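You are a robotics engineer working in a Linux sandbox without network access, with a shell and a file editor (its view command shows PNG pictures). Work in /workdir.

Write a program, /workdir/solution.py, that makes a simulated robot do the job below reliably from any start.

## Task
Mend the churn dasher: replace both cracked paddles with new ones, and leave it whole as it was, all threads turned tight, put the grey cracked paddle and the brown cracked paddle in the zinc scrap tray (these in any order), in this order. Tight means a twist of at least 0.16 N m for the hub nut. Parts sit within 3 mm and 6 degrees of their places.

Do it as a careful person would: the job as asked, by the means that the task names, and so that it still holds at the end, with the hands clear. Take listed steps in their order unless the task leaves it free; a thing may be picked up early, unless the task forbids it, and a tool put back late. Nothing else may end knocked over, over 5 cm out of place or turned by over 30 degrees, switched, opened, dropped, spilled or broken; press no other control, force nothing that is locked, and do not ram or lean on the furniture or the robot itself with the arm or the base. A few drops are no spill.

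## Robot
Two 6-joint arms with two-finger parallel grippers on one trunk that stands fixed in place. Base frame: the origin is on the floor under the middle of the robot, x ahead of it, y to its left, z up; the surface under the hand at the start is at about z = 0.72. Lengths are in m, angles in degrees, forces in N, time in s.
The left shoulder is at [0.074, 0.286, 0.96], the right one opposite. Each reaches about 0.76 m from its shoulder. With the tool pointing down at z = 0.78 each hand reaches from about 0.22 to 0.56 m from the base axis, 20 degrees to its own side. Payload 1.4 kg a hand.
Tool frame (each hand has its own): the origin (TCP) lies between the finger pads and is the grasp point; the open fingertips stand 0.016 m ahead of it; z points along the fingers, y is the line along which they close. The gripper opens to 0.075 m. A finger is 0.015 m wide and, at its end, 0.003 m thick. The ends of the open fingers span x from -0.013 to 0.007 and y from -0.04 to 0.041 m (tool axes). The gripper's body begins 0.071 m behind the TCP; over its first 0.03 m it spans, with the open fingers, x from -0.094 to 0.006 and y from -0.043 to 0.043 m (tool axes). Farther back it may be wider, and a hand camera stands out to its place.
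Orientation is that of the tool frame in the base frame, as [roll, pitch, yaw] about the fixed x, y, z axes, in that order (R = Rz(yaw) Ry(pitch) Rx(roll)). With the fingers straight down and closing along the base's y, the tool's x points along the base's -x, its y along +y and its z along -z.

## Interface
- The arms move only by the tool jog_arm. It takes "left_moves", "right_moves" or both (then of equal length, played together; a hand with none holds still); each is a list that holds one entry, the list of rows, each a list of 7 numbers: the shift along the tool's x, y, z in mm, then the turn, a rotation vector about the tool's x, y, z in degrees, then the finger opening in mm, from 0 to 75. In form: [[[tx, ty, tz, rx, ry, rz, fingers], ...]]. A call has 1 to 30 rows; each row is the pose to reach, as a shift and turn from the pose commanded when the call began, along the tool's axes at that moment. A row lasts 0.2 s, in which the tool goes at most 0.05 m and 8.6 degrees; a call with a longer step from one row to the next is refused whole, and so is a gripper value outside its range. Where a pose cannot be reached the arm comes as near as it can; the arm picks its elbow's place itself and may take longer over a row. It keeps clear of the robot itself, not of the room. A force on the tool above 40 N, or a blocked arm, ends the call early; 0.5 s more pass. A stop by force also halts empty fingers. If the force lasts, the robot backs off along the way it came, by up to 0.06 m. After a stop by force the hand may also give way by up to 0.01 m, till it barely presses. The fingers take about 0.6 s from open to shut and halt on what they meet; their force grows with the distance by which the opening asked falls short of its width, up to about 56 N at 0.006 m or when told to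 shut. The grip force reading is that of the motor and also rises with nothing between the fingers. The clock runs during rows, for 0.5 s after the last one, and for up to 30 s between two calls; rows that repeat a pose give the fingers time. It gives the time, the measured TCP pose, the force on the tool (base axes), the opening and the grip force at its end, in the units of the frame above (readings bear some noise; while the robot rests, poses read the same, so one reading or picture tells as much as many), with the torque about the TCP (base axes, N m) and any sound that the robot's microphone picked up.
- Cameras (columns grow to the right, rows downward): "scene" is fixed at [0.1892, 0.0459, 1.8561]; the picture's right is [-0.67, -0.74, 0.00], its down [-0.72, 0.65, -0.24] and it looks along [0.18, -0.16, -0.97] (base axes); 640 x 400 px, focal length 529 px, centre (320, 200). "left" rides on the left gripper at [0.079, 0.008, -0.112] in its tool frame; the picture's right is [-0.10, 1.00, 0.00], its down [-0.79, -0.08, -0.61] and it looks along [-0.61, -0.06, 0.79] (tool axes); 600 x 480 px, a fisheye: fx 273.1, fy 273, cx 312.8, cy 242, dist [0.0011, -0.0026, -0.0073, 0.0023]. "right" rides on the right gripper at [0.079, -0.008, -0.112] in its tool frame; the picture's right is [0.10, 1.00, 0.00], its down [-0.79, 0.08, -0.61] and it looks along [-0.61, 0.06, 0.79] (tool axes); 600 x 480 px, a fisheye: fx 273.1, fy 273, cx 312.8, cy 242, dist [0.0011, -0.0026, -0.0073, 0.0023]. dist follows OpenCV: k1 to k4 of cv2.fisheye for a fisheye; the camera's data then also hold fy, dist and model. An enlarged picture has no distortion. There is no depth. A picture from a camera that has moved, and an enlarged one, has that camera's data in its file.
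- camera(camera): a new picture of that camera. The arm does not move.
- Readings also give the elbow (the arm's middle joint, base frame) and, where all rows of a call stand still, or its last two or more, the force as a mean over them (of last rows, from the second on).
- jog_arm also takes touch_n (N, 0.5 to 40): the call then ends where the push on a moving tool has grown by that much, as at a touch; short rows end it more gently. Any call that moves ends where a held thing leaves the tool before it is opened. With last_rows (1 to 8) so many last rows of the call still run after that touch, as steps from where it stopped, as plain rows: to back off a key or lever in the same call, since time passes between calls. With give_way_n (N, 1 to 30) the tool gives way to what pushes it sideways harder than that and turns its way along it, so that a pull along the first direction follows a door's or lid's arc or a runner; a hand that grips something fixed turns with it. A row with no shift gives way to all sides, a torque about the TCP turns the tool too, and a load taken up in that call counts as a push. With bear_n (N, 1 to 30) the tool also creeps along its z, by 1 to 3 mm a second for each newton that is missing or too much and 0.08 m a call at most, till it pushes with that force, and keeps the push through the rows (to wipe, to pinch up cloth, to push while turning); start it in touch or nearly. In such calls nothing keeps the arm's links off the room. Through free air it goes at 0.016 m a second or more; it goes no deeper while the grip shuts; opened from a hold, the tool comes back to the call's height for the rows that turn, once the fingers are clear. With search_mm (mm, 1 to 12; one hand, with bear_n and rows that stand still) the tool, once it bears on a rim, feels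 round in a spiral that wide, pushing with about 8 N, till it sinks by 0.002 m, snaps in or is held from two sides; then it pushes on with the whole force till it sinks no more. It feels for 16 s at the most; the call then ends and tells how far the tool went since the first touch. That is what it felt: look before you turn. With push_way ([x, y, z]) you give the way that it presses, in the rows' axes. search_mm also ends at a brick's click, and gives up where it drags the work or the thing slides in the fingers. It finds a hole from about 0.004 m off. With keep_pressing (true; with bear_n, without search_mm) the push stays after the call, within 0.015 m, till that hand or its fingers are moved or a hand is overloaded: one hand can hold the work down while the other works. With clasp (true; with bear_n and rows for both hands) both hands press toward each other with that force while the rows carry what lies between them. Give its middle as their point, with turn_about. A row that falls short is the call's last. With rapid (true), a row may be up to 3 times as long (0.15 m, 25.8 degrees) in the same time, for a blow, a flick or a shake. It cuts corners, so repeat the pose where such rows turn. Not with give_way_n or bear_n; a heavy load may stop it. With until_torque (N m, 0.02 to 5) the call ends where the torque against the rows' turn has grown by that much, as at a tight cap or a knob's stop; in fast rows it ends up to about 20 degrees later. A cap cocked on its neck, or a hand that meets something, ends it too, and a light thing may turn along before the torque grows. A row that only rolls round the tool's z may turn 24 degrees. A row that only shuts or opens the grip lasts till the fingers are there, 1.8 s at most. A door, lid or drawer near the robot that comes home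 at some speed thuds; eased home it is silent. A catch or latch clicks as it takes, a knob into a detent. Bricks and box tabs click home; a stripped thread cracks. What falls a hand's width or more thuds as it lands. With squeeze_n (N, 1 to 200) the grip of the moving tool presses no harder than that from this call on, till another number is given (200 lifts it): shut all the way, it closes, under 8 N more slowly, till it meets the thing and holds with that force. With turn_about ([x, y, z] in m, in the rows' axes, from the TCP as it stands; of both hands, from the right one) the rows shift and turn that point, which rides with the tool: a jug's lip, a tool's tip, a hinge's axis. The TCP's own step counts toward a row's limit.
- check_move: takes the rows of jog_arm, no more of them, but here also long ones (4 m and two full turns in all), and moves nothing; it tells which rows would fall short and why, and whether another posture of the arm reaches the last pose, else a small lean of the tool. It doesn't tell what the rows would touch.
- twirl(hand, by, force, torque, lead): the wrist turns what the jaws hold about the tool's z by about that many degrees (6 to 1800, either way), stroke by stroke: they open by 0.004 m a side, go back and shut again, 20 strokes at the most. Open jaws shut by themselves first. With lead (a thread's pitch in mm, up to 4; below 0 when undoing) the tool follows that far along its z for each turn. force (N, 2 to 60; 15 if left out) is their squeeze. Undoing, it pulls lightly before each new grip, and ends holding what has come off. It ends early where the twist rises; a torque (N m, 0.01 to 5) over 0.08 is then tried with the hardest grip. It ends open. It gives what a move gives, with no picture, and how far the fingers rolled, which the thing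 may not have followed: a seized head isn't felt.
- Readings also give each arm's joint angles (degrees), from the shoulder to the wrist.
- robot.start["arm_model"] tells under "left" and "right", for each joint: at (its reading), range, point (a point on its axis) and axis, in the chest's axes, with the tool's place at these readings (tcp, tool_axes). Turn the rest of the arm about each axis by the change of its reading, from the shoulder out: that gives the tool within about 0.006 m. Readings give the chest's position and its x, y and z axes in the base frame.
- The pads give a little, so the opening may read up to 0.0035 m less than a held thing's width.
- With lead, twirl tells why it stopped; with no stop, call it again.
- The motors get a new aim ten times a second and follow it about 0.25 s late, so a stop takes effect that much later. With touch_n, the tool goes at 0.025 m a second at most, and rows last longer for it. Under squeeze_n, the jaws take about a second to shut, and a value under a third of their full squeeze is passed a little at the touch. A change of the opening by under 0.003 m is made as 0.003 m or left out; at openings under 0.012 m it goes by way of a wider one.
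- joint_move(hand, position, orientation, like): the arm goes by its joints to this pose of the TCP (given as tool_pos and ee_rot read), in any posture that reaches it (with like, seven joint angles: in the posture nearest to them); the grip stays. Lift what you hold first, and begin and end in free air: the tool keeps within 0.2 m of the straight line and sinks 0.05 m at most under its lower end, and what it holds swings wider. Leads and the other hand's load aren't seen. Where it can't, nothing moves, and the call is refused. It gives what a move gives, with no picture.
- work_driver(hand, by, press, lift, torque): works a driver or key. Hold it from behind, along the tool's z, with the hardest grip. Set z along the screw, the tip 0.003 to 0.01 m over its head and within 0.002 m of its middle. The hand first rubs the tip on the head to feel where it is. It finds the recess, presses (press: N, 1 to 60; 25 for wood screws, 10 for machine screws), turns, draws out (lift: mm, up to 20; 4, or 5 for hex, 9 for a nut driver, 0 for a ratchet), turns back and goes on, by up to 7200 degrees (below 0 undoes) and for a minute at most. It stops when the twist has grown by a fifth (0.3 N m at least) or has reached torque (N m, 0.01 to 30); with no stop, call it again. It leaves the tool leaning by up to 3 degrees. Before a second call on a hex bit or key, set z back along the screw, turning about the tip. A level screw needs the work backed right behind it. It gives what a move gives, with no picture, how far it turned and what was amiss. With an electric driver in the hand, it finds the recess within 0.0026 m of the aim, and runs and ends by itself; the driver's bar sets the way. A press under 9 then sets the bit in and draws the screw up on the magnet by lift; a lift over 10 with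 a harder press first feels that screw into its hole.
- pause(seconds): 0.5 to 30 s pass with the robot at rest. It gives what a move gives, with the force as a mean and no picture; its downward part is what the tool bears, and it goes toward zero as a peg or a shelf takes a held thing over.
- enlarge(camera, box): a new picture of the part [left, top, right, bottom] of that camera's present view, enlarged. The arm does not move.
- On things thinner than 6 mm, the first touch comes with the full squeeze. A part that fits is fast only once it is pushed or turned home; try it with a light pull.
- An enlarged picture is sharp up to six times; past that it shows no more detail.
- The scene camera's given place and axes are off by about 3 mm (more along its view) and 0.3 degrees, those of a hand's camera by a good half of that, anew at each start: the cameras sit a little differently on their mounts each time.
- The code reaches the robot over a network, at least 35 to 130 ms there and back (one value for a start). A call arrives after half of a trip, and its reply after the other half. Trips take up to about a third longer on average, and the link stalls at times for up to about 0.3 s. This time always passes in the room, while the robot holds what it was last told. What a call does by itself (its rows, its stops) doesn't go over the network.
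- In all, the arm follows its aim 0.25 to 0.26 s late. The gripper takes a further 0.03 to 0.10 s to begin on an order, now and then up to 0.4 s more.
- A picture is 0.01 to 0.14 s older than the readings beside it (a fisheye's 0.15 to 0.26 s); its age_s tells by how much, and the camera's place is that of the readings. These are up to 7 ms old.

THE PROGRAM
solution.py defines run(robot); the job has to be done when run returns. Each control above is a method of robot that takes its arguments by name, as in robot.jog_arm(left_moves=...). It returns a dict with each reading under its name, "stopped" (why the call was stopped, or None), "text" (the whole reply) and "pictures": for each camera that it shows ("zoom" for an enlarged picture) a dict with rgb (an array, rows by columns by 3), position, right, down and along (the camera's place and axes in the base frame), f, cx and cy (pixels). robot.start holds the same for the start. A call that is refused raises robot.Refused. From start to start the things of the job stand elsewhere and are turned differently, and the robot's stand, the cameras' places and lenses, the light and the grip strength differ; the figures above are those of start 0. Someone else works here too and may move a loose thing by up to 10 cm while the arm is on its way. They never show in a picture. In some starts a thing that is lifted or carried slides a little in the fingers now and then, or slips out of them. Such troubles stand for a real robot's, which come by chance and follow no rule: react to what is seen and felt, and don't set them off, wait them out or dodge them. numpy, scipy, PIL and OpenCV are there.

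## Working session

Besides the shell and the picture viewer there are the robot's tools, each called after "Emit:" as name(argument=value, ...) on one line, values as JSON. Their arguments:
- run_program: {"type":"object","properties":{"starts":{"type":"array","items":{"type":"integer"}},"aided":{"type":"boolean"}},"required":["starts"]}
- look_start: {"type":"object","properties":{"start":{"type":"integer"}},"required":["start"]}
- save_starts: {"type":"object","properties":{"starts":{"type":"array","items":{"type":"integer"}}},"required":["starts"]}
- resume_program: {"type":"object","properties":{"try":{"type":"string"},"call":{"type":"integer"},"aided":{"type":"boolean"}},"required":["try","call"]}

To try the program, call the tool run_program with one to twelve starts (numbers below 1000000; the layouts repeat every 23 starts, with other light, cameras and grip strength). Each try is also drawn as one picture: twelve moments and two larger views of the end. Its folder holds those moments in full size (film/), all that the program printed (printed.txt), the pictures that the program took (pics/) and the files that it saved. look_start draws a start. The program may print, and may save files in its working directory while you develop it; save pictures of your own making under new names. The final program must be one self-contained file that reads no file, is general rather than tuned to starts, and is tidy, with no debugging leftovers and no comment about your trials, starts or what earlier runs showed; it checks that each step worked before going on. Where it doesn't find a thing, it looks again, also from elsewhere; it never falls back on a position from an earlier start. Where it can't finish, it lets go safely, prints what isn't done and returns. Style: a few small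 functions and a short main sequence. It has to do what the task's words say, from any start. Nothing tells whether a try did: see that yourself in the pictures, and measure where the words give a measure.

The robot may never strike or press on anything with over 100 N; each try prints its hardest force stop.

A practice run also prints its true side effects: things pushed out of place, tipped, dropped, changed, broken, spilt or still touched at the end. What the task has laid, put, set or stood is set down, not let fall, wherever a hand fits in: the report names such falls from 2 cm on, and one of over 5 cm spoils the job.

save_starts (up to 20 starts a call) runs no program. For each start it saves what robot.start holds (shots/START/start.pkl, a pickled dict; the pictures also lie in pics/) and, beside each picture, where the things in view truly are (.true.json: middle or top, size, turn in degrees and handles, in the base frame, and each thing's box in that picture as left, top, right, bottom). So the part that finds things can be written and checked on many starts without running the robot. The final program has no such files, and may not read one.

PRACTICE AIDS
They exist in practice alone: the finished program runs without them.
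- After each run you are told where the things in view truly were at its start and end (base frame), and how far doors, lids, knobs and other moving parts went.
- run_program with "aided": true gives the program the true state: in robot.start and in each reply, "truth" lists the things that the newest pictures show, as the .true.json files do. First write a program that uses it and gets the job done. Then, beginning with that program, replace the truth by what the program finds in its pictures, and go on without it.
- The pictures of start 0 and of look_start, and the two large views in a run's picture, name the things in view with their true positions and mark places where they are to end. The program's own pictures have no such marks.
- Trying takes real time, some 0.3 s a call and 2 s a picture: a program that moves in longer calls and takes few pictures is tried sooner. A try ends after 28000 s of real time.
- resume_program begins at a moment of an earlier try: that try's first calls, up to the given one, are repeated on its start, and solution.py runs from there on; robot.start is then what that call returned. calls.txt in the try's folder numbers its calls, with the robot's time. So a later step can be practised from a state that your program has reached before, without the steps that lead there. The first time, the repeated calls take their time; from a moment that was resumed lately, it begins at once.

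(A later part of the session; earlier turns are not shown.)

```bash
cd /workdir/runs; for s in 0 2 3 5 7 11 13 14 16 17 20 22; do echo "== $s"; cat 013_start$s/printed.txt | head -20; done; cut -c1-260 013_start0/log.txt | head -150
```

```text
== 0
! 61 152 a part slipped out of the right hand
! 226 391 the hub nut does not go in
! 237 410 the hub nut does not go in
The dasher is mended and the cracked paddles lie in the tray.
calls 379 t 653.8
== 2
! 377 637 the fingers missed the grey paddle
! 380 640 the grey paddle is not where it was
The dasher is mended and the cracked paddles lie in the tray.
calls 406 t 686.8
== 3
! 295 523 the fingers missed the brown paddle
! 298 526 the brown paddle is not where it was
! 314 552 no hand can move the brown paddle to its place
! 314 552 no hand can move the brown paddle to its place
! 314 552 no hand can move the brown paddle to its place
! 314 552 no hand can move the brown paddle to its place
! 314 552 no hand can move the brown paddle to its place
! 314 552 no hand can move the brown paddle to its place
! 314 552 no hand can move the brown paddle to its place
! 314 552 no hand can move the brown paddle to its place
! 314 552 no hand can move the brown paddle to its place
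! 314 552 no hand can move the brown paddle to its place
! 314 552 no hand can move the brown paddle to its place
Stopped, as no hand can move the brown paddle to its place. Not done: put the brown paddle in the tray; put the grey paddle in the tray
aborted
calls 314 t 551.7
== 5
The dasher is mended and the cracked paddles lie in the tray.
calls 329 t 577.5
== 7
! 246 396 the hub nut is not where it was
! 342 570 the fingers missed the brown paddle
! 345 573 the brown paddle is not where it was
! 359 606 the brown paddle is not where it was
! 367 627 no hand can move the brown paddle to its place
! 367 627 no hand can move the brown paddle to its place
! 367 627 no hand can move the brown paddle to its place
! 367 627 no hand can move the brown paddle to its place
! 367 627 no hand can move the brown paddle to its place
! 367 627 no hand can move the brown paddle to its place
! 367 627 no hand can move the brown paddle to its place
! 367 627 no hand can move the brown paddle to its place
! 367 627 no hand can move the brown paddle to its place
! 367 627 no hand can move the brown paddle to its place
Stopped, as no hand can move the brown paddle to its place. Not done: put the brown paddle in the tray; put the grey paddle in the tray
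aborted
calls 367 t 627.2
== 11
! 128 254 a part slipped out of the right hand
! 229 418 the new paddle does not go in
! 249 447 the hub nut is not where it was
! 351 652 no hand can move the brown paddle to its place
! 351 652 no hand can move the brown paddle to its place
! 351 652 no hand can move the brown paddle to its place
! 351 652 no hand can move the brown paddle to its place
! 351 652 no hand can move the brown paddle to its place
! 351 652 no hand can move the brown paddle to its place
! 351 652 no hand can move the brown paddle to its place
! 351 652 no hand can move the brown paddle to its place
! 351 652 no hand can move the brown paddle to its place
! 351 652 no hand can move the brown paddle to its place
! 351 652 no hand can move the brown paddle to its place
! 351 652 no hand can move the brown paddle to its place
! 351 652 no hand can move the brown paddle to its place
Stopped, as no hand can move the brown paddle to its place. Not done: put the brown paddle in the tray; put the grey paddle in the tray
aborted
calls 351 t 651.8
== 13
! 86 174 a part slipped out of the right hand
The dasher is mended and the cracked paddles lie in the tray.
calls 415 t 690.9
== 14
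! 360 593 the fingers missed the brown paddle
! 363 595 the brown paddle is not where it was
! 392 645 the grey paddle is not where it was
! 396 649 no hand can move the grey paddle to its place
! 396 649 no hand can move the grey paddle to its place
! 396 649 no hand can move the grey paddle to its place
! 396 649 no hand can move the grey paddle to its place
! 396 649 no hand can move the grey paddle to its place
! 396 649 no hand can move the grey paddle to its place
! 396 649 no hand can move the grey paddle to its place
! 396 649 no hand can move the grey paddle to its place
! 396 649 no hand can move the grey paddle to its place
! 396 649 no hand can move the grey paddle to its place
! 396 649 no hand can move the grey paddle to its place
! 396 649 no hand can move the grey paddle to its place
Stopped, as no hand can move the grey paddle to its place. Not done: put the grey paddle in the tray
aborted
calls 396 t 648.8
== 16
! 229 403 the hub nut does not go in
! 240 422 the hub nut does not go in
! 394 660 the brown paddle is not where it was
The dasher is mended and the cracked paddles lie in the tray.
calls 419 t 705.4
== 17
aborted
calls 428 t 701.6
== 20
! 336 584 the fingers missed the brown paddle
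! 339 586 the brown paddle is not where it was
! 368 635 the grey paddle is not where it was
The dasher is mended and the cracked paddles lie in the tray.
calls 393 t 683.1
== 22
! 110 230 the dasher is not where it was
! 116 248 the dasher is not where it was
! 122 268 the dasher is not where it was
! 128 287 the dasher is not where it was
! 134 306 the dasher is not where it was
! 140 324 the dasher is not where it was
! 147 342 the brown paddle has been moved
! 151 356 the dasher is not where it was
! 157 372 the dasher is not where it was
aborted
calls 157 t 372.5
===== pick_out_cracked at call 2
  FIND dasher  #3 [0.66 0.65 0.41] n977 d(-1.0 0.6 1.9|0.5 0.1 -4.9) #4 [0.65 0.29 0.25] n1000 d(-1.5 0.1 7.4|-0.9 -0.4 -0.3)  TRUE-EST [3. 4. 0.] yaw -90.0/-0 tilt 0/0 cpu 3.6 [502.0 -233.8 720.0|0.0 0.0 -0.1]
  FIND scrap tray  #5 [0.65 0.64 0.49] n112 d(1.3 0.3 -0.6|-0.1 0.9 -4.7) #6 [0.67 0.66 0.49] n112 d(1.7 -0.8 1.6|-0.3 -0.6 0.4)   cpu 2.3 [574.4 -17.3 720.0|0.0 0.0 56.3]
  FIND paddle rest  #7 [0.47 0.25 0.22] n850 d(154.3 793.0 -0.5|-1.4 1.5 -18.2) #8 [0.61 0.31 0.3 ] n792 d(-0.1 1.5 5.0|-3.3 -2.0 -179.2)  TRUE-EST [2. 4. 1.] yaw -107.0/-18 tilt 0/0 cpu 7.7 [374.5 260.9 720.0|0.0 0.0 -17.5]
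9 22.9 r travel<overlook<study<pick_out_cra 13 [502.5 -231.4 928.0|179.9 15.3 133.7] err (0.5 2.4 -0.3|-0.2 -0.3 0.3) q [51.] F [ 1. -0.  1.] Mz 0.08 op 75.0   
  LOOK dasher  #11 [0.66 0.63 0.25] n846 d(3.2 5.5 2.3|0.6 -0.7 -0.7)  TRUE-EST [ 2.  1. -0.] yaw -90.0/-1 tilt 0/0 cpu 1.2 off [ 0.   1.2  0.1  0.5  0.3 -0. ] mount (0.0 -0.2 0.2|0.0 -0.0 -0.0)
12 27.7 r travel<overlook<study<pick_out_cra 5 [502.1 -231.2 925.6|179.8 14.7 -171.2] err (-0.7 -0.5 -2.7|0.1 0.3 -0.0) q [56.] F [7. 1. 1.] Mz -0.08 op 75.0   
  LOOK dasher  #14 [0.65] n832 d(0.5 -1.4 0.4|0.5 0.3 -0.3)  TRUE-EST [-1.  1. -0.] yaw -90.0/-1 tilt 0/0 cpu 0.8 off [ 0.1  1.2  0.1  0.3  0.4 -0.1] mount (1.6 0.9 1.9|0.0 0.0 -0.1)
15 32.2 r travel<overlook<study<pick_out_cra 5 [505.2 -230.6 927.6|179.7 15.0 -116.3] err (-0.3 0.2 -0.7|0.1 0.3 0.0) q [49.] F [-6.  0. -2.] Mz -0.08 op 75.0   
  LOOK dasher  #17 [0.68] n851 d(-1.6 1.1 -0.1|0.0 0.5 0.0)  TRUE-EST [-0. -0. -0.] yaw -90.0/-0 tilt 0/0 cpu 0.9 off [ 0.1  1.2  0.1  0.1  0.4 -0.8] mount (2.4 1.0 2.0|0.2 0.1 -0.1)
===== take_off_nut at call 17
18 37.1 r travel<reach_nut<unscrew<take_off_ 5 [495.5 -233.9 924.3|-179.8 11.5 -171.1] err (0.3 -2.3 -2.0|-0.4 0.2 0.1) q [52.] F [5. 1. 2.] Mz 0.06 op 60.1   
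  LOOK dasher  #20 [0.65 0.33 0.32] n819 d(0.8 -0.5 -0.1|-0.0 -0.2 0.1)  TRUE-EST [-1.  0.  0.] yaw -90.0/-0 tilt 0/0 cpu 1.0 off [ 0.1  1.1  0.1  0.1  0.4 -0.9] mount (2.5 1.0 2.0|0.2 0.1 -0.1)
  GAUGE hub nut  #21 [0.48 0.19 0.18] n111 d(0.6 0.2 -1.1|-0.3 0.8 0.1) => -1.1 TRUE-EST [-1.  0. -0.] yaw -90.0/-0 tilt 0/0 cpu 0.2 
22 41.8 r move<reach_nut<unscrew<take_off_nu 3 [499.1 -231.2 899.0|-180.0 11.5 -171.5] err (-1.2 -0.0 -1.6|-0.2 0.5 -0.2) q [55.] F [-1. -0.  1.] Mz 0.02 op 60.1   
23 43.0 r move<reach_nut<unscrew<take_off_nu 3 [503.8 -229.8 880.0|179.6 11.8 -171.4] err (-0.7 0.7 -1.0|0.3 0.3 -0.1) q [57.] F [-0.  0.  1.] Mz 0.01 op 60.1   
24 44.6 r stroke<unscrew<take_off_nut 5 [506.9 -229.8 880.4|-179.9 12.2 108.7] err (1.5 -0.9 -0.6|-0.3 0.0 -0.1) q [54.] F [4. 1. 1.] Mz 0.06 op 60.1   TRUE-EST [-1.  0. -0.] yaw -90.0/-0 tilt 0/0
25 47.6 r stroke<unscrew<take_off_nut 10 [505.5 -228.7 880.3|179.6 12.9 -91.6] err (-0.4 3.0 -1.3|0.8 0.4 -0.3) q [54.] F [-7. -1.  0.] Mz -0.11 op 29.6   TRUE-EST [-1.  0.  1.] yaw 52.0/-0 tilt 0/0
26 51.0 r stroke<unscrew<take_off_nut 10 [505.7 -229.8 881.0|179.9 12.0 108.6] err (0.3 -0.9 -0.6|-0.0 -0.1 -0.1) q [54.] F [-0.  0. -0.] Mz 0.04 op 59.5   TRUE-EST [-1.  0.  1.] yaw 52.0/-0 tilt 0/0
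27 54.2 r stroke<unscrew<take_off_nut 10 [505.3 -230.4 881.3|179.7 12.4 -91.6] err (-0.5 1.3 -0.8|0.4 0.3 -0.3) q [54.] F [-9.  0. -0.] Mz -0.06 op 30.8   TRUE-EST [-1.  0.  1.] yaw -149.0/-0 tilt 0/0
28 57.6 r stroke<unscrew<take_off_nut 10 [504.4 -230.5 881.4|-179.7 11.8 108.8] err (-1.0 -1.6 -0.7|0.1 0.3 -0.0) q [54.] F [-4. -1. -2.] Mz 0.02 op 59.8   TRUE-EST [-1.  0.  1.] yaw -149.0/-0 tilt 0/0
29 60.9 r stroke<unscrew<take_off_nut 10 [505.2 -229.7 881.5|179.8 12.6 -91.4] err (-0.7 2.0 -1.2|0.5 0.2 -0.1) q [54.] F [-9.  0. -0.] Mz -0.07 op 29.9   TRUE-EST [-1.  0.  2.] yaw 14.0/-0 tilt 0/0
30 64.8 r stroke<unscrew<take_off_nut 10 [505.3 -229.2 882.1|-179.8 12.0 108.7] err (-0.1 -0.3 -0.6|-0.1 0.2 -0.1) q [54.] F [-4. -1. -1.] Mz 0.06 op 59.9   TRUE-EST [-1.  0.  2.] yaw 14.0/-0 tilt 0/0
31 67.9 r stroke<unscrew<take_off_nut 10 [505.3 -230.3 882.4|179.7 12.8 -91.6] err (-0.6 1.5 -0.8|0.7 0.3 -0.3) q [54.] F [-7. -1.  0.] Mz -0.07 op 30.7   TRUE-EST [-1.  0.  2.] yaw 173.0/-0 tilt 0/0
32 71.3 r stroke<unscrew<take_off_nut 10 [504.3 -229.6 882.3|-179.9 12.0 108.9] err (-1.2 -0.7 -0.9|-0.1 0.1 0.1) q [54.] F [-4. -1. -1.] Mz 0.07 op 59.7   TRUE-EST [-1.  0.  2.] yaw 173.0/-0 tilt 0/0
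33 74.3 r stroke<unscrew<take_off_nut 10 [505.6 -230.6 882.9|179.7 12.1 -91.3] err (-0.2 1.1 -0.9|0.1 0.3 0.0) q [53.] F [0. 0. 0.] Mz -0.09 op 30.3   TRUE-EST [-1.  0.  3.] yaw -26.0/-0 tilt 0/0
34 77.3 r stroke<unscrew<take_off_nut 10 [505.1 -229.5 883.4|-179.8 11.9 108.8] err (-0.3 -0.6 -0.4|-0.0 0.2 0.1) q [53.] F [-4.  1. -0.] Mz 0.06 op 60.3   TRUE-EST [-1.  0.  3.] yaw -26.0/-0 tilt 0/0
35 80.5 r stroke<unscrew<take_off_nut 10 [505.4 -231.2 883.6|179.6 12.5 -91.5] err (-0.5 0.5 -0.7|0.4 0.4 -0.2) q [53.] F [-5. -0. -1.] Mz -0.06 op 30.4   TRUE-EST [-1.  0.  3.] yaw 132.0/-0 tilt 0/0
36 83.9 r stroke<unscrew<take_off_nut 10 [505.2 -229.4 883.2|180.0 12.2 108.6] err (-0.2 -0.6 -1.2|-0.2 -0.1 -0.2) q [54.] F [-6. -1. -0.] Mz 0.04 op 60.5   TRUE-EST [-1.  0.  3.] yaw 132.0/-0 tilt 0/0
37 87.1 r stroke<unscrew<take_off_nut 10 [505.4 -230.0 883.9|179.8 12.8 -91.4] err (-0.4 1.7 -1.0|0.7 0.2 -0.1) q [54.] F [-7. -1. -0.] Mz -0.12 op 30.7   TRUE-EST [-1.  0.  4.] yaw -67.0/-0 tilt 0/0
38 90.5 r stroke<unscrew<take_off_nut 10 [505.4 -229.9 884.0|179.9 12.2 108.5] err (-0.1 -1.0 -0.9|-0.2 -0.2 -0.3) q [54.] F [-2. -0. -0.] Mz 0.01 op 59.7   TRUE-EST [-1.  0.  4.] yaw -67.0/-0 tilt 0/0
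39 93.5 r stroke<unscrew<take_off_nut 10 [505.4 -229.9 884.6|179.7 12.8 -91.8] err (-0.4 1.8 -0.9|0.7 0.3 -0.5) q [53.] F [-6. -1. -0.] Mz -0.10 op 29.8   TRUE-EST [-1.  0.  4.] yaw 90.0/-0 tilt 0/0
40 97.4 r stroke<unscrew<take_off_nut 10 [504.5 -229.3 884.2|-179.9 11.9 109.1] err (-0.9 -0.4 -1.3|0.0 0.1 0.3) q [54.] F [-2.  0. -0.] Mz 0.01 op 59.8   TRUE-EST [-1.  0.  4.] yaw 91.0/-0 tilt 0/0
41 100.4 r stroke<unscrew<take_off_nut 10 [505.1 -231.5 885.2|179.4 12.2 -91.7] err (-0.7 0.2 -0.8|0.2 0.5 -0.3) q [53.] F [-8. -2.  1.] Mz -0.08 op 30.9   TRUE-EST [-1.  0.  5.] yaw -109.0/-0 tilt 0/0
42 103.8 r stroke<unscrew<take_off_nut 10 [504.2 -229.3 885.3|-179.9 12.1 108.8] err (-1.2 -0.5 -0.7|-0.2 0.1 0.0) q [54.] F [-4. -1. -1.] Mz 0.05 op 59.9   TRUE-EST [-1.  0.  5.] yaw -109.0/-0 tilt 0/0
43 106.8 r stroke<unscrew<take_off_nut 10 [505.4 -231.2 885.6|179.8 12.4 -91.9] err (-0.5 0.5 -1.0|0.4 0.2 -0.6) q [53.] F [ 0. -1.  0.] Mz -0.10 op 29.9   TRUE-EST [-1.  0.  6.] yaw 51.0/-0 tilt 0/0
44 109.8 r stroke<unscrew<take_off_nut 10 [506.0 -230.0 886.4|-179.9 12.1 108.6] err (0.6 -1.2 -0.2|-0.2 0.1 -0.1) q [53.] F [-0.  2.  0.] Mz 0.08 op 59.9   TRUE-EST [-1.  0.  6.] yaw 51.0/-0 tilt 0/0
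45 113.0 r stroke<unscrew<take_off_nut 10 [505.1 -230.7 886.4|179.8 12.6 -91.5] err (-0.7 1.0 -0.7|0.5 0.2 -0.2) q [53.] F [-8. -1.  1.] Mz -0.09 op 30.8   TRUE-EST [-1.  0.  6.] yaw -150.0/-0 tilt 0/0
46 116.4 r stroke<unscrew<take_off_nut 10 [504.4 -229.7 886.5|-179.8 12.0 108.9] err (-1.0 -0.9 -0.6|-0.1 0.2 0.1) q [53.] F [-4. -1. -1.] Mz 0.10 op 59.8   TRUE-EST [-1.  0.  6.] yaw -150.0/-0 tilt 0/0
47 119.5 r stroke<unscrew<take_off_nut 10 [505.9 -231.0 887.3|179.6 12.3 -91.7] err (0.0 0.7 -0.4|0.3 0.4 -0.4) q [52.] F [3. 0. 1.] Mz -0.10 op 30.2   TRUE-EST [-1.  0.  7.] yaw 11.0/-0 tilt 0/0
48 122.5 r stroke<unscrew<take_off_nut 10 [504.9 -230.5 886.8|-179.9 12.0 108.6] err (-0.5 -1.6 -0.9|-0.1 0.1 -0.2) q [53.] F [-3. -0.  0.] Mz 0.04 op 60.2   TRUE-EST [-1.  0.  7.] yaw 11.0/-0 tilt 0/0
49 125.6 r stroke<unscrew<take_off_nut 10 [505.4 -230.3 887.0|179.6 12.5 -91.5] err (-0.5 1.4 -1.2|0.4 0.4 -0.2) q [53.] F [-8. -1. -0.] Mz -0.01 op 30.6   TRUE-EST [-1.  0.  7.] yaw 169.0/-0 tilt 0/0
50 129.0 r stroke<unscrew<take_off_nut 10 [505.1 -228.7 887.3|-179.7 11.9 108.7] err (-0.3 0.2 -0.9|-0.0 0.3 -0.1) q [52.] F [-8. -1. -1.] Mz 0.03 op 60.5   TRUE-EST [-1.  0.  7.] yaw 169.0/-0 tilt 0/0
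51 132.2 r stroke<unscrew<take_off_nut 10 [505.0 -229.9 887.8|179.8 12.3 -91.1] err (-0.8 1.8 -1.0|0.3 0.2 0.2) q [53.] F [-0. -1. -0.] Mz -0.01 op 30.7   TRUE-EST [-1.  0.  8.] yaw -30.0/-0 tilt 0/0
52 135.3 r stroke<unscrew<take_off_nut 10 [506.1 -231.0 888.2|-179.9 12.2 108.5] err (0.7 -2.1 -0.6|-0.3 0.0 -0.3) q [53.] F [-5. -1. -1.] Mz 0.04 op 59.7   TRUE-EST [-1.  0.  8.] yaw -30.0/-0 tilt 0/0
53 138.3 r stroke<unscrew<take_off_nut 10 [505.5 -229.6 889.0|-179.8 12.3 -91.1] err (-0.4 2.1 -0.3|0.2 -0.2 0.1) q [53.] F [-1. -0. -0.] Mz -0.04 op 29.8   TRUE-EST [-1.  0.  8.] yaw 127.0/-0 tilt 1/0
54 141.3 r stroke<unscrew<take_off_nut 10 [505.5 -230.0 888.9|180.0 12.2 108.7] err (0.1 -1.1 -0.5|-0.2 -0.1 -0.1) q [53.] F [-2. -1. -1.] Mz 0.05 op 59.8   TRUE-EST [-1.  0.  8.] yaw 127.0/-0 tilt 0/0
55 144.4 r stroke<unscrew<take_off_nut 10 [504.6 -231.9 898.6|179.6 12.1 -91.4] err (-1.2 -0.2 -1.7|0.1 0.4 -0.1) q [51.] F [-8. -2. -2.] Mz -0.09 op 30.9   TRUE-EST [-2. -1. 18.] yaw -73.0/-0 tilt 0/0
56 145.2 r fingers<unscrew<take_off_nut 1 [504.6 -231.9 898.8|179.6 12.0 -91.4] err (-1.2 -0.2 -1.5|-0.0 0.4 -0.1) q [51.] F [-4. -0. -1.] Mz -0.01 op 30.7   
57 146.2 r unscrew<take_off_nut 2 [504.1 -230.6 915.3|179.4 12.0 -91.0] err (-1.7 1.1 -1.8|-0.0 0.6 0.4) q [47.] F [-1. -0. -2.] Mz -0.06 op 30.7   TRUE-EST [ 0. -2.  1.] yaw -73.0/-91 tilt 0/1
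  INSPECT hub nut  #59 [0.49] n105 d(0.2 -0.3 -0.5|-0.4 -0.1 -0.2)  TRUE-EST [-0. -1.  1.] yaw -73.0/-91 tilt 0/1 cpu 0.2 
!!! a part slipped out of the right hand
60 151.5 r travel<set_down<take_off_nut 17 [326.4 -279.3 809.0|-172.8 13.5 -88.3] err (21.5 2.1 30.7|1.2 -7.1 -0.1) q [126.] F [-1.  0.  1.] Mz 0.01 op 0.0 stopped in row 16 (right hand): the held thing left the tool; the commanded pose is now the measured one
61 154.4 r travel<overlook<outlooks<find 8 [329.9 -278.2 922.7|-179.9 15.4 -175.6] err (-0.1 -0.9 2.7|-0.1 -0.5 -0.2) q [107.] F [-2. -0. -1.] Mz 0.05 op 75.0   
< truncated lines 174-175 >
... 0 at call 64
65 159.2 r travel<pick<take_out 6 [452.7 -283.1 882.8|179.9 30.0 -134.9] err (-0.7 -0.3 -0.4|-0.0 0.0 0.1) q [94.] F [-4.  2.  0.] Mz -0.08 op 36.0   
  LOOK dasher  #67 [0.66 0.41 0.21] n796 d(0.0 1.8 -1.0|0.6 -0.0 0.1)  TRUE-EST [-1. -1. -0.] yaw -90.0/1 tilt 0/0 cpu 1.0 off [ 0.1  1.4 -0.3 -0.2  0.4 -1.5] mount (2.6 1.3 2.2|0.3 0.2 -0.1)
  LOOK grey paddle  #68 [0.85 0.63] n249 d(-0.4 -0.3 0.3|0.0 0.0 0.1)  TRUE-EST [-2. -1.  0.] yaw -135.0/-134 tilt 1/0 cpu 0.4 
69 163.7 r move<pick<take_out 3 [458.8 -272.5 857.7|179.0 29.7 -134.6] err (-4.2 0.7 -3.5|0.1 1.0 0.1) q [95.] F [-1. -1.  1.] Mz 0.02 op 36.0   
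70 164.9 r move<pick<take_out 3 [471.0 -264.0 837.2|179.4 29.8 -134.5] err (-0.8 0.1 -2.5|-0.1 0.7 0.0) q [94.] F [-3. -0.  0.] Mz 0.01 op 36.0   
71 165.9 r fingers<pick<take_out 1 [472.4 -263.5 837.8|179.7 30.1 -134.4] err (0.6 0.7 -1.9|-0.1 0.3 -0.1) q [94.] F [-2. -0.  1.] Mz 0.05 op 8.1   
72 168.9 r pick<take_out 12 [471.4 -263.1 945.8|179.4 29.7 -134.5] err (-1.0 0.3 -2.0|-0.1 0.5 0.1) q [79.] F [-0.  1. -2.] Mz -0.03 op 8.1   TRUE-EST [-3. -1. -1.] yaw -135.0/-134 tilt 1/1
  INSPECT grey paddle  #74 [0.77 0.67 0.6 ] n185 d(0.2 0.7 -0.2|-0.2 0.3 0.6)  TRUE-EST [-4. -2.  0.] yaw -135.0/-134 tilt 1/1 cpu 0.3 
75 173.7 r travel<set_down<take_out 12 [473.2 -417.6 821.2|-179.5 29.7 149.7] err (-3.3 0.6 -3.0|-0.1 0.5 0.0) q [96.] F [2. 1. 1.] Mz 0.03 op 8.1   TRUE-EST [-1.  1.  0.] yaw 149.0/150 tilt 0/0
  INSPECT grey paddle  #77 [0.85 0.75 0.62] n186 d(-0.0 0.1 0.0|0.0 -0.1 -0.0)  TRUE-EST [-1.  1.  0.] yaw 149.0/150 tilt 0/0 cpu 0.3 
78 176.3 r move<set_down<take_out 2 [473.0 -418.1 803.4|-179.7 29.1 149.4] err (-3.6 0.2 -2.8|0.3 0.8 -0.3) q [97.] F [ 1. -0.  1.] Mz 0.00 op 8.1   TRUE-EST [-2.  2. -0.] yaw 149.0/150 tilt 1/1
79 177.5 r set_down<take_out 3 [475.4 -418.6 793.7|-180.0 30.0 149.2] err (-1.2 -0.3 6.4|0.1 -0.1 -0.3) q [98.] F [-2. -0.  8.] Mz -0.01 op 8.1   TRUE-EST [-2.  1.  1.] yaw 149.0/150 tilt 1/0
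80 178.3 r release<set_down<take_out 1 [475.5 -418.5 794.2|-180.0 30.0 149.2] err (0.1 0.1 0.5|-0.0 0.0 0.0) q [98.] F [ 1. -0.  4.] Mz 0.00 op 8.1   
81 179.7 r fingers<release<set_down<take_out 1 [475.4 -419.3 794.6|-180.0 30.1 149.1] err (0.1 -0.7 0.9|-0.1 -0.1 -0.1) q [98.] F [ 1. -1. -0.] Mz 0.03 op 36.0   
82 181.1 r back_off<release<set_down<take_out 4 [452.6 -405.3 837.5|-179.6 29.7 149.5] err (-1.3 1.1 -0.3|-0.1 0.5 0.2) q [101.] F [ 3. -1. -1.] Mz 0.04 op 36.0   
  LOOK grey paddle  #84 [0.69 0.68 0.34] n279 d(0.8 1.4 0.7|-0.2 0.3 0.1)  TRUE-EST [-2. -0. -0.] yaw 149.0/150 tilt 0/0 cpu 0.5 
===== take_out 1 at call 84
85 186.5 r travel<pick<take_out 11 [451.8 -177.4 882.3|179.9 29.8 135.9] err (-1.0 -0.2 -1.2|-0.1 0.3 0.1) q [83.] F [-3. -2.  0.] Mz 0.03 op 36.0   
  LOOK dasher  #87 [0.6  0.45 0.3 ] n668 d(0.8 -2.1 -1.0|-0.9 0.2 0.1)  TRUE-EST [-3. -0.  0.] yaw -90.0/0 tilt 0/0 cpu 1.1 off [ 0.1  1.3 -0.2 -0.6  0.7 -1.1] mount (2.5 1.4 2.4|0.4 0.1 -0.1)
  LOOK brown paddle  #88 [0.68 0.49] n249 d(-0.6 0.3 0.5|-0.2 -0.1 -0.2)  TRUE-EST [-3. -0.  0.] yaw 135.0/135 tilt 1/0 cpu 0.5 
89 191.1 r move<pick<take_out 3 [462.7 -186.5 859.9|-179.7 30.3 135.6] err (-0.9 -0.4 -1.3|-0.1 0.1 0.0) q [84.] F [1. 0. 2.] Mz 0.01 op 36.0   
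90 192.3 r move<pick<take_out 3 [471.7 -193.5 837.6|-179.7 30.1 135.8] err (-0.9 1.5 -2.0|0.0 0.2 0.2) q [84.] F [-1. -0.  0.] Mz -0.02 op 36.0   
91 193.3 r fingers<pick<take_out 1 [471.1 -193.8 836.8|-179.5 30.0 135.9] err (-1.5 1.2 -2.8|-0.0 0.4 0.2) q [84.] F [-1. -0.  2.] Mz -0.04 op 8.1   
92 196.3 r pick<take_out 12 [469.9 -194.6 943.9|-178.9 29.7 136.3] err (-1.2 -0.8 -2.9|-0.2 0.6 0.1) q [68.] F [-0.  0. -3.] Mz 0.02 op 8.1   TRUE-EST [-5.  0. -1.] yaw 135.0/136 tilt 1/1
  INSPECT brown paddle  #94 [0.7  0.53 0.5 ] n189 d(-0.3 -0.0 0.4|-0.3 0.0 -0.5)  TRUE-EST [-4.  0. -0.] yaw 135.0/135 tilt 1/1 cpu 0.3 
95 201.5 r travel<set_down<take_out 14 [332.2 -380.1 819.8|179.6 28.9 150.6] err (-3.0 2.1 -3.0|0.4 0.5 0.3) q [133.] F [ 1. -1.  2.] Mz -0.03 op 8.1   TRUE-EST [-1.  2. -2.] yaw 150.0/150 tilt 1/1
  INSPECT brown paddle  #97 [0.69 0.59 0.39] n189 d(0.0 0.0 0.0|-0.0 -0.0 0.1)  TRUE-EST [-1.  2. -2.] yaw 150.0/150 tilt 1/1 cpu 0.3 
98 204.2 r move<set_down<take_out 2 [331.9 -381.8 802.6|-179.9 29.0 150.6] err (-3.2 0.4 -2.2|-0.1 0.7 0.2) q [134.] F [0. 0. 2.] Mz 0.01 op 8.1   TRUE-EST [-1.  2. -3.] yaw 150.0/150 tilt 0/1
99 205.4 r set_down<take_out 3 [333.8 -382.3 793.9|180.0 29.4 150.4] err (-1.3 -0.1 8.1|-0.2 0.2 0.0) q [135.] F [-7.  2. 21.] Mz -0.02 op 8.1   TRUE-EST [-2.  1. -1.] yaw 150.0/150 tilt 0/0
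100 206.2 r release<set_down<take_out 1 [333.9 -381.9 794.3|180.0 29.5 150.5] err (0.1 0.4 0.4|-0.1 -0.1 0.1) q [135.] F [-2. -0.  8.] Mz 0.07 op 8.1   
101 207.6 r fingers<release<set_down<take_out 1 [334.1 -382.2 794.7|180.0 29.5 150.5] err (0.3 0.1 0.8|-0.1 -0.1 0.1) q [135.] F [ 0.  0. -0.] Mz 0.02 op 36.0   
102 209.0 r back_off<release<set_down<take_out 4 [313.8 -370.4 839.5|179.9 30.1 150.3] err (1.2 -0.4 1.3|-0.2 -0.6 -0.1) q [136.] F [ 2. -1. -1.] Mz 0.04 op 36.0   
  LOOK brown paddle  #104 [0.7  0.35 0.34] n279 d(0.3 -0.3 1.1|0.1 0.2 0.2)  TRUE-EST [-1.  2. -2.] yaw 150.0/150 tilt 0/0 cpu 0.4 
===== fit_new 0 at call 104
105 213.0 r withdraw<travel<overlook<study<fit 7 [239.2 -499.1 978.3|179.6 -0.4 150.0] err (-0.8 0.9 -1.7|0.5 0.2 0.0) q [83.] F [-2.  3. -2.] Mz -0.04 op 36.0   
106 215.8 l travel<overlook<study<fit_new 11 [373.0 262.4 866.4|-179.2 14.2 128.4] err (-1.5 1.5 -5.1|0.1 1.1 0.3) q [102.] F [-2. -1.  1.] Mz 0.07 op 75.0   
  LOOK paddle rest  #108 [0.65 0.21 0.2 ] n767 d(1.9 9.5 -1.2|1.2 0.2 -1.6)  TRUE-EST [-0. -2.  1.] yaw -107.0/-19 tilt 0/0 cpu 0.9 off [ 0.2  1.1 -0.1 -0.4  1.2 -0.3] mount (0.0 0.3 -0.2|-0.0 -0.0 -0.0)
109 220.4 l travel<overlook<study<fit_new 8 [377.8 270.1 870.5|180.0 15.1 -141.3] err (1.5 3.1 -1.0|0.1 -0.1 0.1) q [102.] F [-0.  0. -1.] Mz -0.08 op 75.0   
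  LOOK paddle rest  #111 [0.64 0.35] n794 d(-2.8 -1.2 0.9|0.5 0.5 0.1)  TRUE-EST [-1. -1.  0.] yaw -107.0/-18 tilt 0/0 cpu 1.0 off [ 0.2  1.1 -0.1 -0.7  1.1 -1.5] mount (0.4 1.1 1.3|0.1 -0.0 -0.1)
112 225.3 l travel<pick<fit_new 5 [353.1 241.9 850.4|-180.0 19.4 162.6] err (-1.5 0.7 -4.5|-0.0 0.5 0.1) q [115.] F [-0.  0.  2.] Mz 0.06 op 36.0   
  LOOK paddle rest  #114 [0.65] n730 d(-0.0 -0.3 0.1|-0.1 -0.2 -0.0)  TRUE-EST [-0. -1.  0.] yaw -107.0/-18 tilt 0/0 cpu 1.2 off [ 0.2  1.  -0.1 -0.5  1.2 -1.6] mount (0.6 1.1 1.3|0.1 -0.0 -0.1)
  LOOK new paddle  #115 [0.68] n241 d(0.5 -0.0 -0.0|-0.0 -0.2 -0.1)  TRUE-EST [-0. -0.  0.] yaw -17.0/-18 tilt 0/0 cpu 0.6 
116 229.8 l move<pick<fit_new 3 [359.9 240.3 825.5|179.7 19.2 162.2] err (-2.6 1.6 -5.6|0.5 1.1 -0.1) q [116.] F [ 1. -0.  1.] Mz 0.00 op 36.0   
117 231.0 l move<pick<fit_new 3 [367.2 236.9 802.7|-179.9 19.5 162.4] err (-3.6 0.8 -5.0|0.1 0.8 0.0) q [117.] F [-1.  1.  1.] Mz 0.00 op 36.0   
118 231.8 l move<pick<fit_new 1 [370.3 236.6 805.5|179.8 19.9 162.5] err (-0.4 0.5 -2.2|0.2 0.4 0.2) q [116.] F [-1.  2. -0.] Mz -0.02 op 36.0   
119 232.8 l fingers<pick<fit_new 1 [370.7 236.7 805.8|179.9 20.0 162.5] err (-0.1 0.6 -1.9|0.0 0.3 0.2) q [116.] F [0. 1. 0.] Mz -0.02 op 8.1   
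120 234.7 l pick<fit_new 6 [369.4 237.1 853.2|179.8 19.5 162.7] err (-1.3 0.3 -2.6|0.2 0.5 0.2) q [111.] F [ 0. -1. -2.] Mz -0.04 op 8.1   TRUE-EST [ 0. -1. -0.] yaw -17.0/-17 tilt 1/0
  INSPECT new paddle  #122 [0.75 0.51] n172 d(0.1 -0.1 -0.2|-0.2 0.1 -0.2)  TRUE-EST [ 0. -1.  0.] yaw -17.0/-17 tilt 1/0 cpu 0.4 
123 238.2 l travel<set_down<fit_new 6 [304.6 104.8 819.5|-179.7 19.1 120.3] err (-2.2 2.8 -4.9|0.3 0.7 -0.0) q [114.] F [-1.  1.  1.] Mz 0.02 op 8.1   TRUE-EST [-0. -1.  1.] yaw -60.0/-60 tilt 1/1
  INSPECT new paddle  #125 [0.78 0.61 0.6 ] n172 d(0.0 0.0 0.0|0.0 -0.0 0.0)  TRUE-EST [-1. -1.  1.] yaw -60.0/-60 tilt 1/1 cpu 0.4 
126 241.1 l move<set_down<fit_new 2 [304.5 105.4 800.2|-179.8 18.6 120.5] err (-2.3 3.5 -6.1|0.8 0.9 0.2) q [115.] F [ 1. -0.  0.] Mz 0.06 op 8.1   TRUE-EST [-0. -2.  1.] yaw -60.0/-60 tilt 1/1
127 242.3 l set_down<fit_new 3 [303.4 106.0 793.4|-179.9 18.4 120.4] err (-3.4 4.1 6.1|1.1 0.9 0.3) q [116.] F [-2.  2. 12.] Mz -0.07 op 8.1   TRUE-EST [-0. -2.  1.] yaw -60.0/-60 tilt 2/1
128 243.1 l release<set_down<fit_new 1 [303.4 105.8 793.7|-179.9 18.4 120.4] err (-0.0 -0.2 0.3|0.0 -0.0 -0.0) q [116.] F [-2.  2.  7.] Mz -0.05 op 8.1   
129 244.1 l fingers<release<set_down<fit_new 1 [302.5 106.6 791.6|-179.7 18.1 120.5] err (-0.9 0.6 -1.8|0.1 0.3 -0.1) q [116.] F [-0. -1.  1.] Mz -0.04 op 36.0   
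130 245.5 l back_off<release<set_down<fit_new 4 [295.9 121.6 838.0|-179.5 18.0 120.7] err (1.0 1.5 -1.1|-0.0 0.2 0.2) q [115.] F [ 0. -2. -1.] Mz 0.02 op 36.0   
  LOOK new paddle  #132 [0.76 0.61] n245 d(0.5 -0.4 -0.2|-0.9 -1.3 0.3)  TRUE-EST [-1. -2.  1.] yaw -59.0/-59 tilt 0/0 cpu 0.6 
133 251.0 l withdraw<travel<pick<fit_new 15 [239.3 499.7 981.3|179.2 -0.0 -149.9] err (-0.7 -0.3 1.3|0.6 0.4 0.1) q [82.] F [-0. -1. -1.] Mz -0.01 op 36.0   
134 256.5 r travel<pick<fit_new 24 [316.9 85.1 838.1|-179.2 30.1 -58.9] err (1.0 1.0 -0.1|0.3 -0.2 0.1) q [70.] F [-4. -4. -1.] Mz -0.05 op 36.0   
  LOOK new paddle  #136 [0.78 0.77 0.71] n275 d(-1.6 2.0 1.9|-0.1 0.5 0.4)  TRUE-EST [ 1. -4. -1.] yaw -59.0/-59 tilt 0/0 cpu 0.6 
137 259.7 r move<pick<fit_new 3 [307.8 98.0 818.9|-179.9 30.2 -58.9] err (-0.9 1.0 0.4|0.1 -0.1 0.1) q [70.] F [-4. -5. -0.] Mz 0.06 op 36.0   
138 260.9 r move<pick<fit_new 3 [302.9 108.0 797.0|-179.9 30.2 -59.1] err (0.8 0.2 0.2|0.1 -0.1 -0.1) q [70.] F [-3. -5.  1.] Mz 0.02 op 36.0   
139 261.9 r fingers<pick<fit_new 1 [302.6 108.0 795.8|179.9 30.0 -59.0] err (0.4 0.2 -1.1|-0.2 -0.0 0.1) q [70.] F [-2. -3.  0.] Mz 0.01 op 8.1   
140 263.3 r pick<fit_new 4 [300.5 107.4 823.0|179.5 29.6 -59.1] err (-2.1 -0.5 -2.8|-0.5 0.1 0.1) q [67.] F [-1.  0. -2.] Mz -0.01 op 8.1   TRUE-EST [ 2. -5. -1.] yaw -59.0/-59 tilt 1/1
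  INSPECT new paddle  #142 [0.7  0.64 0.56] n185 d(-0.2 0.4 0.3|-0.0 0.2 0.2)  TRUE-EST [ 2. -5. -1.] yaw -59.0/-59 tilt 1/1 cpu 0.4 
143 269.6 r travel<mate<fit_new 19 [469.9 -264.9 945.3|180.0 28.7 -134.7] err (-2.8 -0.5 -3.5|-0.4 1.0 0.0) q [79.] F [-1.  1.  0.] Mz 0.02 op 8.1   TRUE-EST [-4. -1. -1.] yaw -135.0/-135 tilt 1/1
  LOOK dasher  #145 [0.72] n450 d(-0.1 1.3 0.8|0.5 -0.0 -0.5)  TRUE-EST [-3. -1. -0.] yaw -90.0/-0 tilt 0/0 cpu 0.9 off [ 0.1  1.2 -0.2 -0.6  0.7 -1.2] mount (2.4 1.4 2.4|0.4 0.1 -0.1)
  INSPECT new paddle  #146 [0.67 0.6  0.55] n187 d(-0.3 -0.4 0.5|0.1 -0.2 0.1)  TRUE-EST [-3. -1. -1.] yaw -135.0/-134 tilt 1/1 cpu 0.4 
147 273.9 r move<enter<mate<fit_new 3 [470.9 -264.5 929.8|179.6 29.1 -135.3] err (-1.6 -0.2 -3.0|-0.2 0.7 0.2) q [82.] F [ 0. -0.  1.] Mz -0.02 op 8.1   TRUE-EST [-3. -0. -1.] yaw -135.0/-135 tilt 1/1
148 274.7 r move<enter<mate<fit_new 1 [471.2 -265.1 928.9|179.5 29.6 -135.4] err (-1.3 -0.7 -3.8|0.2 0.5 0.1) q [82.] F [3. 0. 1.] Mz 0.03 op 8.1   TRUE-EST [-4.  0. -1.] yaw -135.0/-135 tilt 1/1
149 275.7 r enter<mate<fit_new 2 [472.6 -263.8 919.1|180.0 29.7 -135.4] err (0.1 0.6 -1.7|-0.0 0.1 -0.1) q [84.] F [ 0. -0.  0.] Mz -0.01 op 8.1   TRUE-EST [-3. -1. -1.] yaw -136.0/-135 tilt 0/0
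150 276.7 r enter<mate<fit_new 2 [472.6 -263.5 906.3|180.0 29.8 -135.4] err (0.0 0.4 -2.4|0.0 0.1 -0.1) q [86.] F [0. 1. 1.] Mz 0.01 op 8.1   TRUE-EST [-3. -1. -1.] yaw -136.0/-135 tilt 0/0
151 280.3 r mate<fit_new 8 [471.5 -263.0 837.9|-180.0 29.8 -135.4] err (-1.1 0.5 4.4|-0.0 -0.1 0.0) q [95.] F [-0. -1.  7.] Mz 0.04 op 8.1   TRUE-EST [-1. -2.  0.] yaw -136.0/-135 tilt 0/0
152 281.1 r release<mate<fit_new 1 [471.3 -264.2 838.3|-180.0 29.8 -135.5] err (-0.2 -1.2 0.4|0.0 0.0 -0.2) q [95.] F [ 1. -0.  4.] Mz 0.00 op 8.1   
153 282.1 r fingers<release<mate<fit_new 1 [470.5 -264.2 836.2|-179.9 29.9 -135.5] err (-1.0 -1.2 -1.7|0.0 -0.1 -0.2) q [96.] F [1. 0. 1.] Mz -0.03 op 36.0   
154 283.4 r back_off<release<mate<fit_new 4 [450.7 -280.9 878.1|179.6 29.6 -135.6] err (-2.0 0.7 -1.5|0.1 0.5 0.2) q [95.] F [ 1.  0. -4.] Mz 0.02 op 36.0   
  LOOK dasher  #156 [0.64 0.62 0.24] n610 d(0.1 -0.1 -0.9|-0.1 0.0 -0.2)  TRUE-EST [-3. -1.  0.] yaw -90.0/-0 tilt 0/0 cpu 1.1 off [ 0.1  1.3 -0.2 -0.6  0.6 -1.1] mount (2.4 1.5 2.3|0.4 0.1 -0.1)
  GAUGE new paddle  #157 [0.89 0.43 0.41] n122 d(-0.4 -0.3 -0.0|-0.1 0.1 -0.1) => -0.0 TRUE-EST [-2. -1.  0.] yaw -136.0/-135 tilt 0/0 cpu 0.4 
===== fit_new 1 at call 157
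158 289.8 r withdraw<travel<pick<fit_new 11 [239.8 -499.8 981.4|-179.9 0.0 150.1] err (-0.2 0.2 1.4|-0.1 0.0 0.1) q [82.] F [ 1.  0. -1.] Mz 0.04 op 36.0   
159 292.4 l travel<pick<fit_new 10 [370.5 299.4 849.7|-179.8 19.0 162.7] err (-1.6 1.0 -5.0|0.0 1.2 0.2) q [112.] F [ 2. -0.  1.] Mz 0.07 op 36.0   
  LOOK paddle rest  #161 [0.67 0.17] n522 d(-0.9 -0.1 -0.2|-0.2 0.1 0.1)  TRUE-EST [ 0. -1.  0.] yaw -107.0/-17 tilt 0/0 cpu 0.9 off [ 0.2  0.9 -0.2 -0.4  1.2 -2.1] mount (0.8 1.2 1.5|0.1 0.1 -0.0)
  LOOK new paddle  #162 [0.64 0.56 0.42] n241 d(0.6 -0.1 -0.2|0.0 -0.3 0.0)  TRUE-EST [ 0. -1.  1.] yaw -17.0/-17 tilt 0/0 cpu 0.5 
163 296.9 l move<pick<fit_new 3 [377.2 298.2 825.4|-180.0 19.3 163.3] err (-2.9 1.7 -5.3|0.3 1.0 0.2) q [113.] F [-2.  1.  1.] Mz -0.08 op 36.0   
164 298.1 l move<pick<fit_new 3 [383.7 294.6 801.0|-179.5 19.1 163.6] err (-4.7 0.7 -6.3|-0.1 1.2 0.4) q [113.] F [-2.  0.  1.] Mz 0.00 op 36.0   
165 298.9 l move<pick<fit_new 1 [389.6 294.5 805.4|-179.9 20.1 163.2] err (1.2 0.6 -1.9|0.0 0.1 0.1) q [113.] F [ 2.  0. -2.] Mz 0.03 op 36.0   
166 299.9 l fingers<pick<fit_new 1 [390.3 294.2 805.9|180.0 20.2 163.0] err (1.9 0.3 -1.4|0.1 0.0 -0.1) q [113.] F [1. 0. 1.] Mz 0.04 op 8.1   
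167 301.7 l pick<fit_new 6 [389.9 293.9 852.9|-179.9 19.8 162.9] err (-0.4 -0.3 -3.0|-0.0 0.5 -0.1) q [107.] F [ 1.  1. -2.] Mz -0.01 op 8.1   TRUE-EST [ 1. -1.  1.] yaw -18.0/-17 tilt 1/0
  INSPECT new paddle  #169 [0.73 0.45 0.42] n156 d(0.7 0.1 -0.1|-0.1 0.3 -0.2)  TRUE-EST [-0. -1.  1.] yaw -18.0/-17 tilt 1/0 cpu 0.5 
170 305.7 l travel<set_down<fit_new 8 [304.5 103.0 819.5|-179.7 19.4 120.5] err (-2.6 2.5 -5.2|0.4 0.9 0.2) q [114.] F [0. 0. 2.] Mz -0.02 op 8.1   TRUE-EST [ 0. -1.  1.] yaw -60.0/-60 tilt 1/1
  INSPECT new paddle  #172 [0.77 0.76 0.6 ] n155 d(-0.1 0.0 0.1|-0.0 -0.1 -0.1)  TRUE-EST [ 0. -1.  1.] yaw -60.0/-60 tilt 1/1 cpu 0.5 
173 308.4 l move<set_down<fit_new 2 [305.1 102.3 801.7|-179.8 19.5 120.3] err (-2.2 1.8 -4.9|0.4 0.6 -0.1) q [115.] F [0. 0. 1.] Mz 0.00 op 8.1   TRUE-EST [-1. -1.  1.] yaw -60.0/-60 tilt 1/1
174 309.6 l set_down<fit_new 3 [304.4 103.7 793.4|-179.9 19.0 120.4] err (-2.9 3.2 5.8|0.9 0.9 0.1) q [116.] F [-1.  2. 12.] Mz -0.04 op 8.1   TRUE-EST [-1. -2.  1.] yaw -60.0/-60 tilt 1/1
175 310.4 l release<set_down<fit_new 1 [305.2 104.6 793.5|-179.9 19.0 120.4] err (0.9 0.9 0.1|0.0 -0.0 0.0) q [116.] F [-4.  1.  7.] Mz 0.03 op 8.1   
176 311.4 l fingers<release<set_down<fit_new 1 [302.8 105.5 789.5|-179.5 18.3 120.4] err (-1.6 1.8 -3.9|0.4 0.6 -0.1) q [116.] F [-0. -0.  1.] Mz 0.00 op 36.1   
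```

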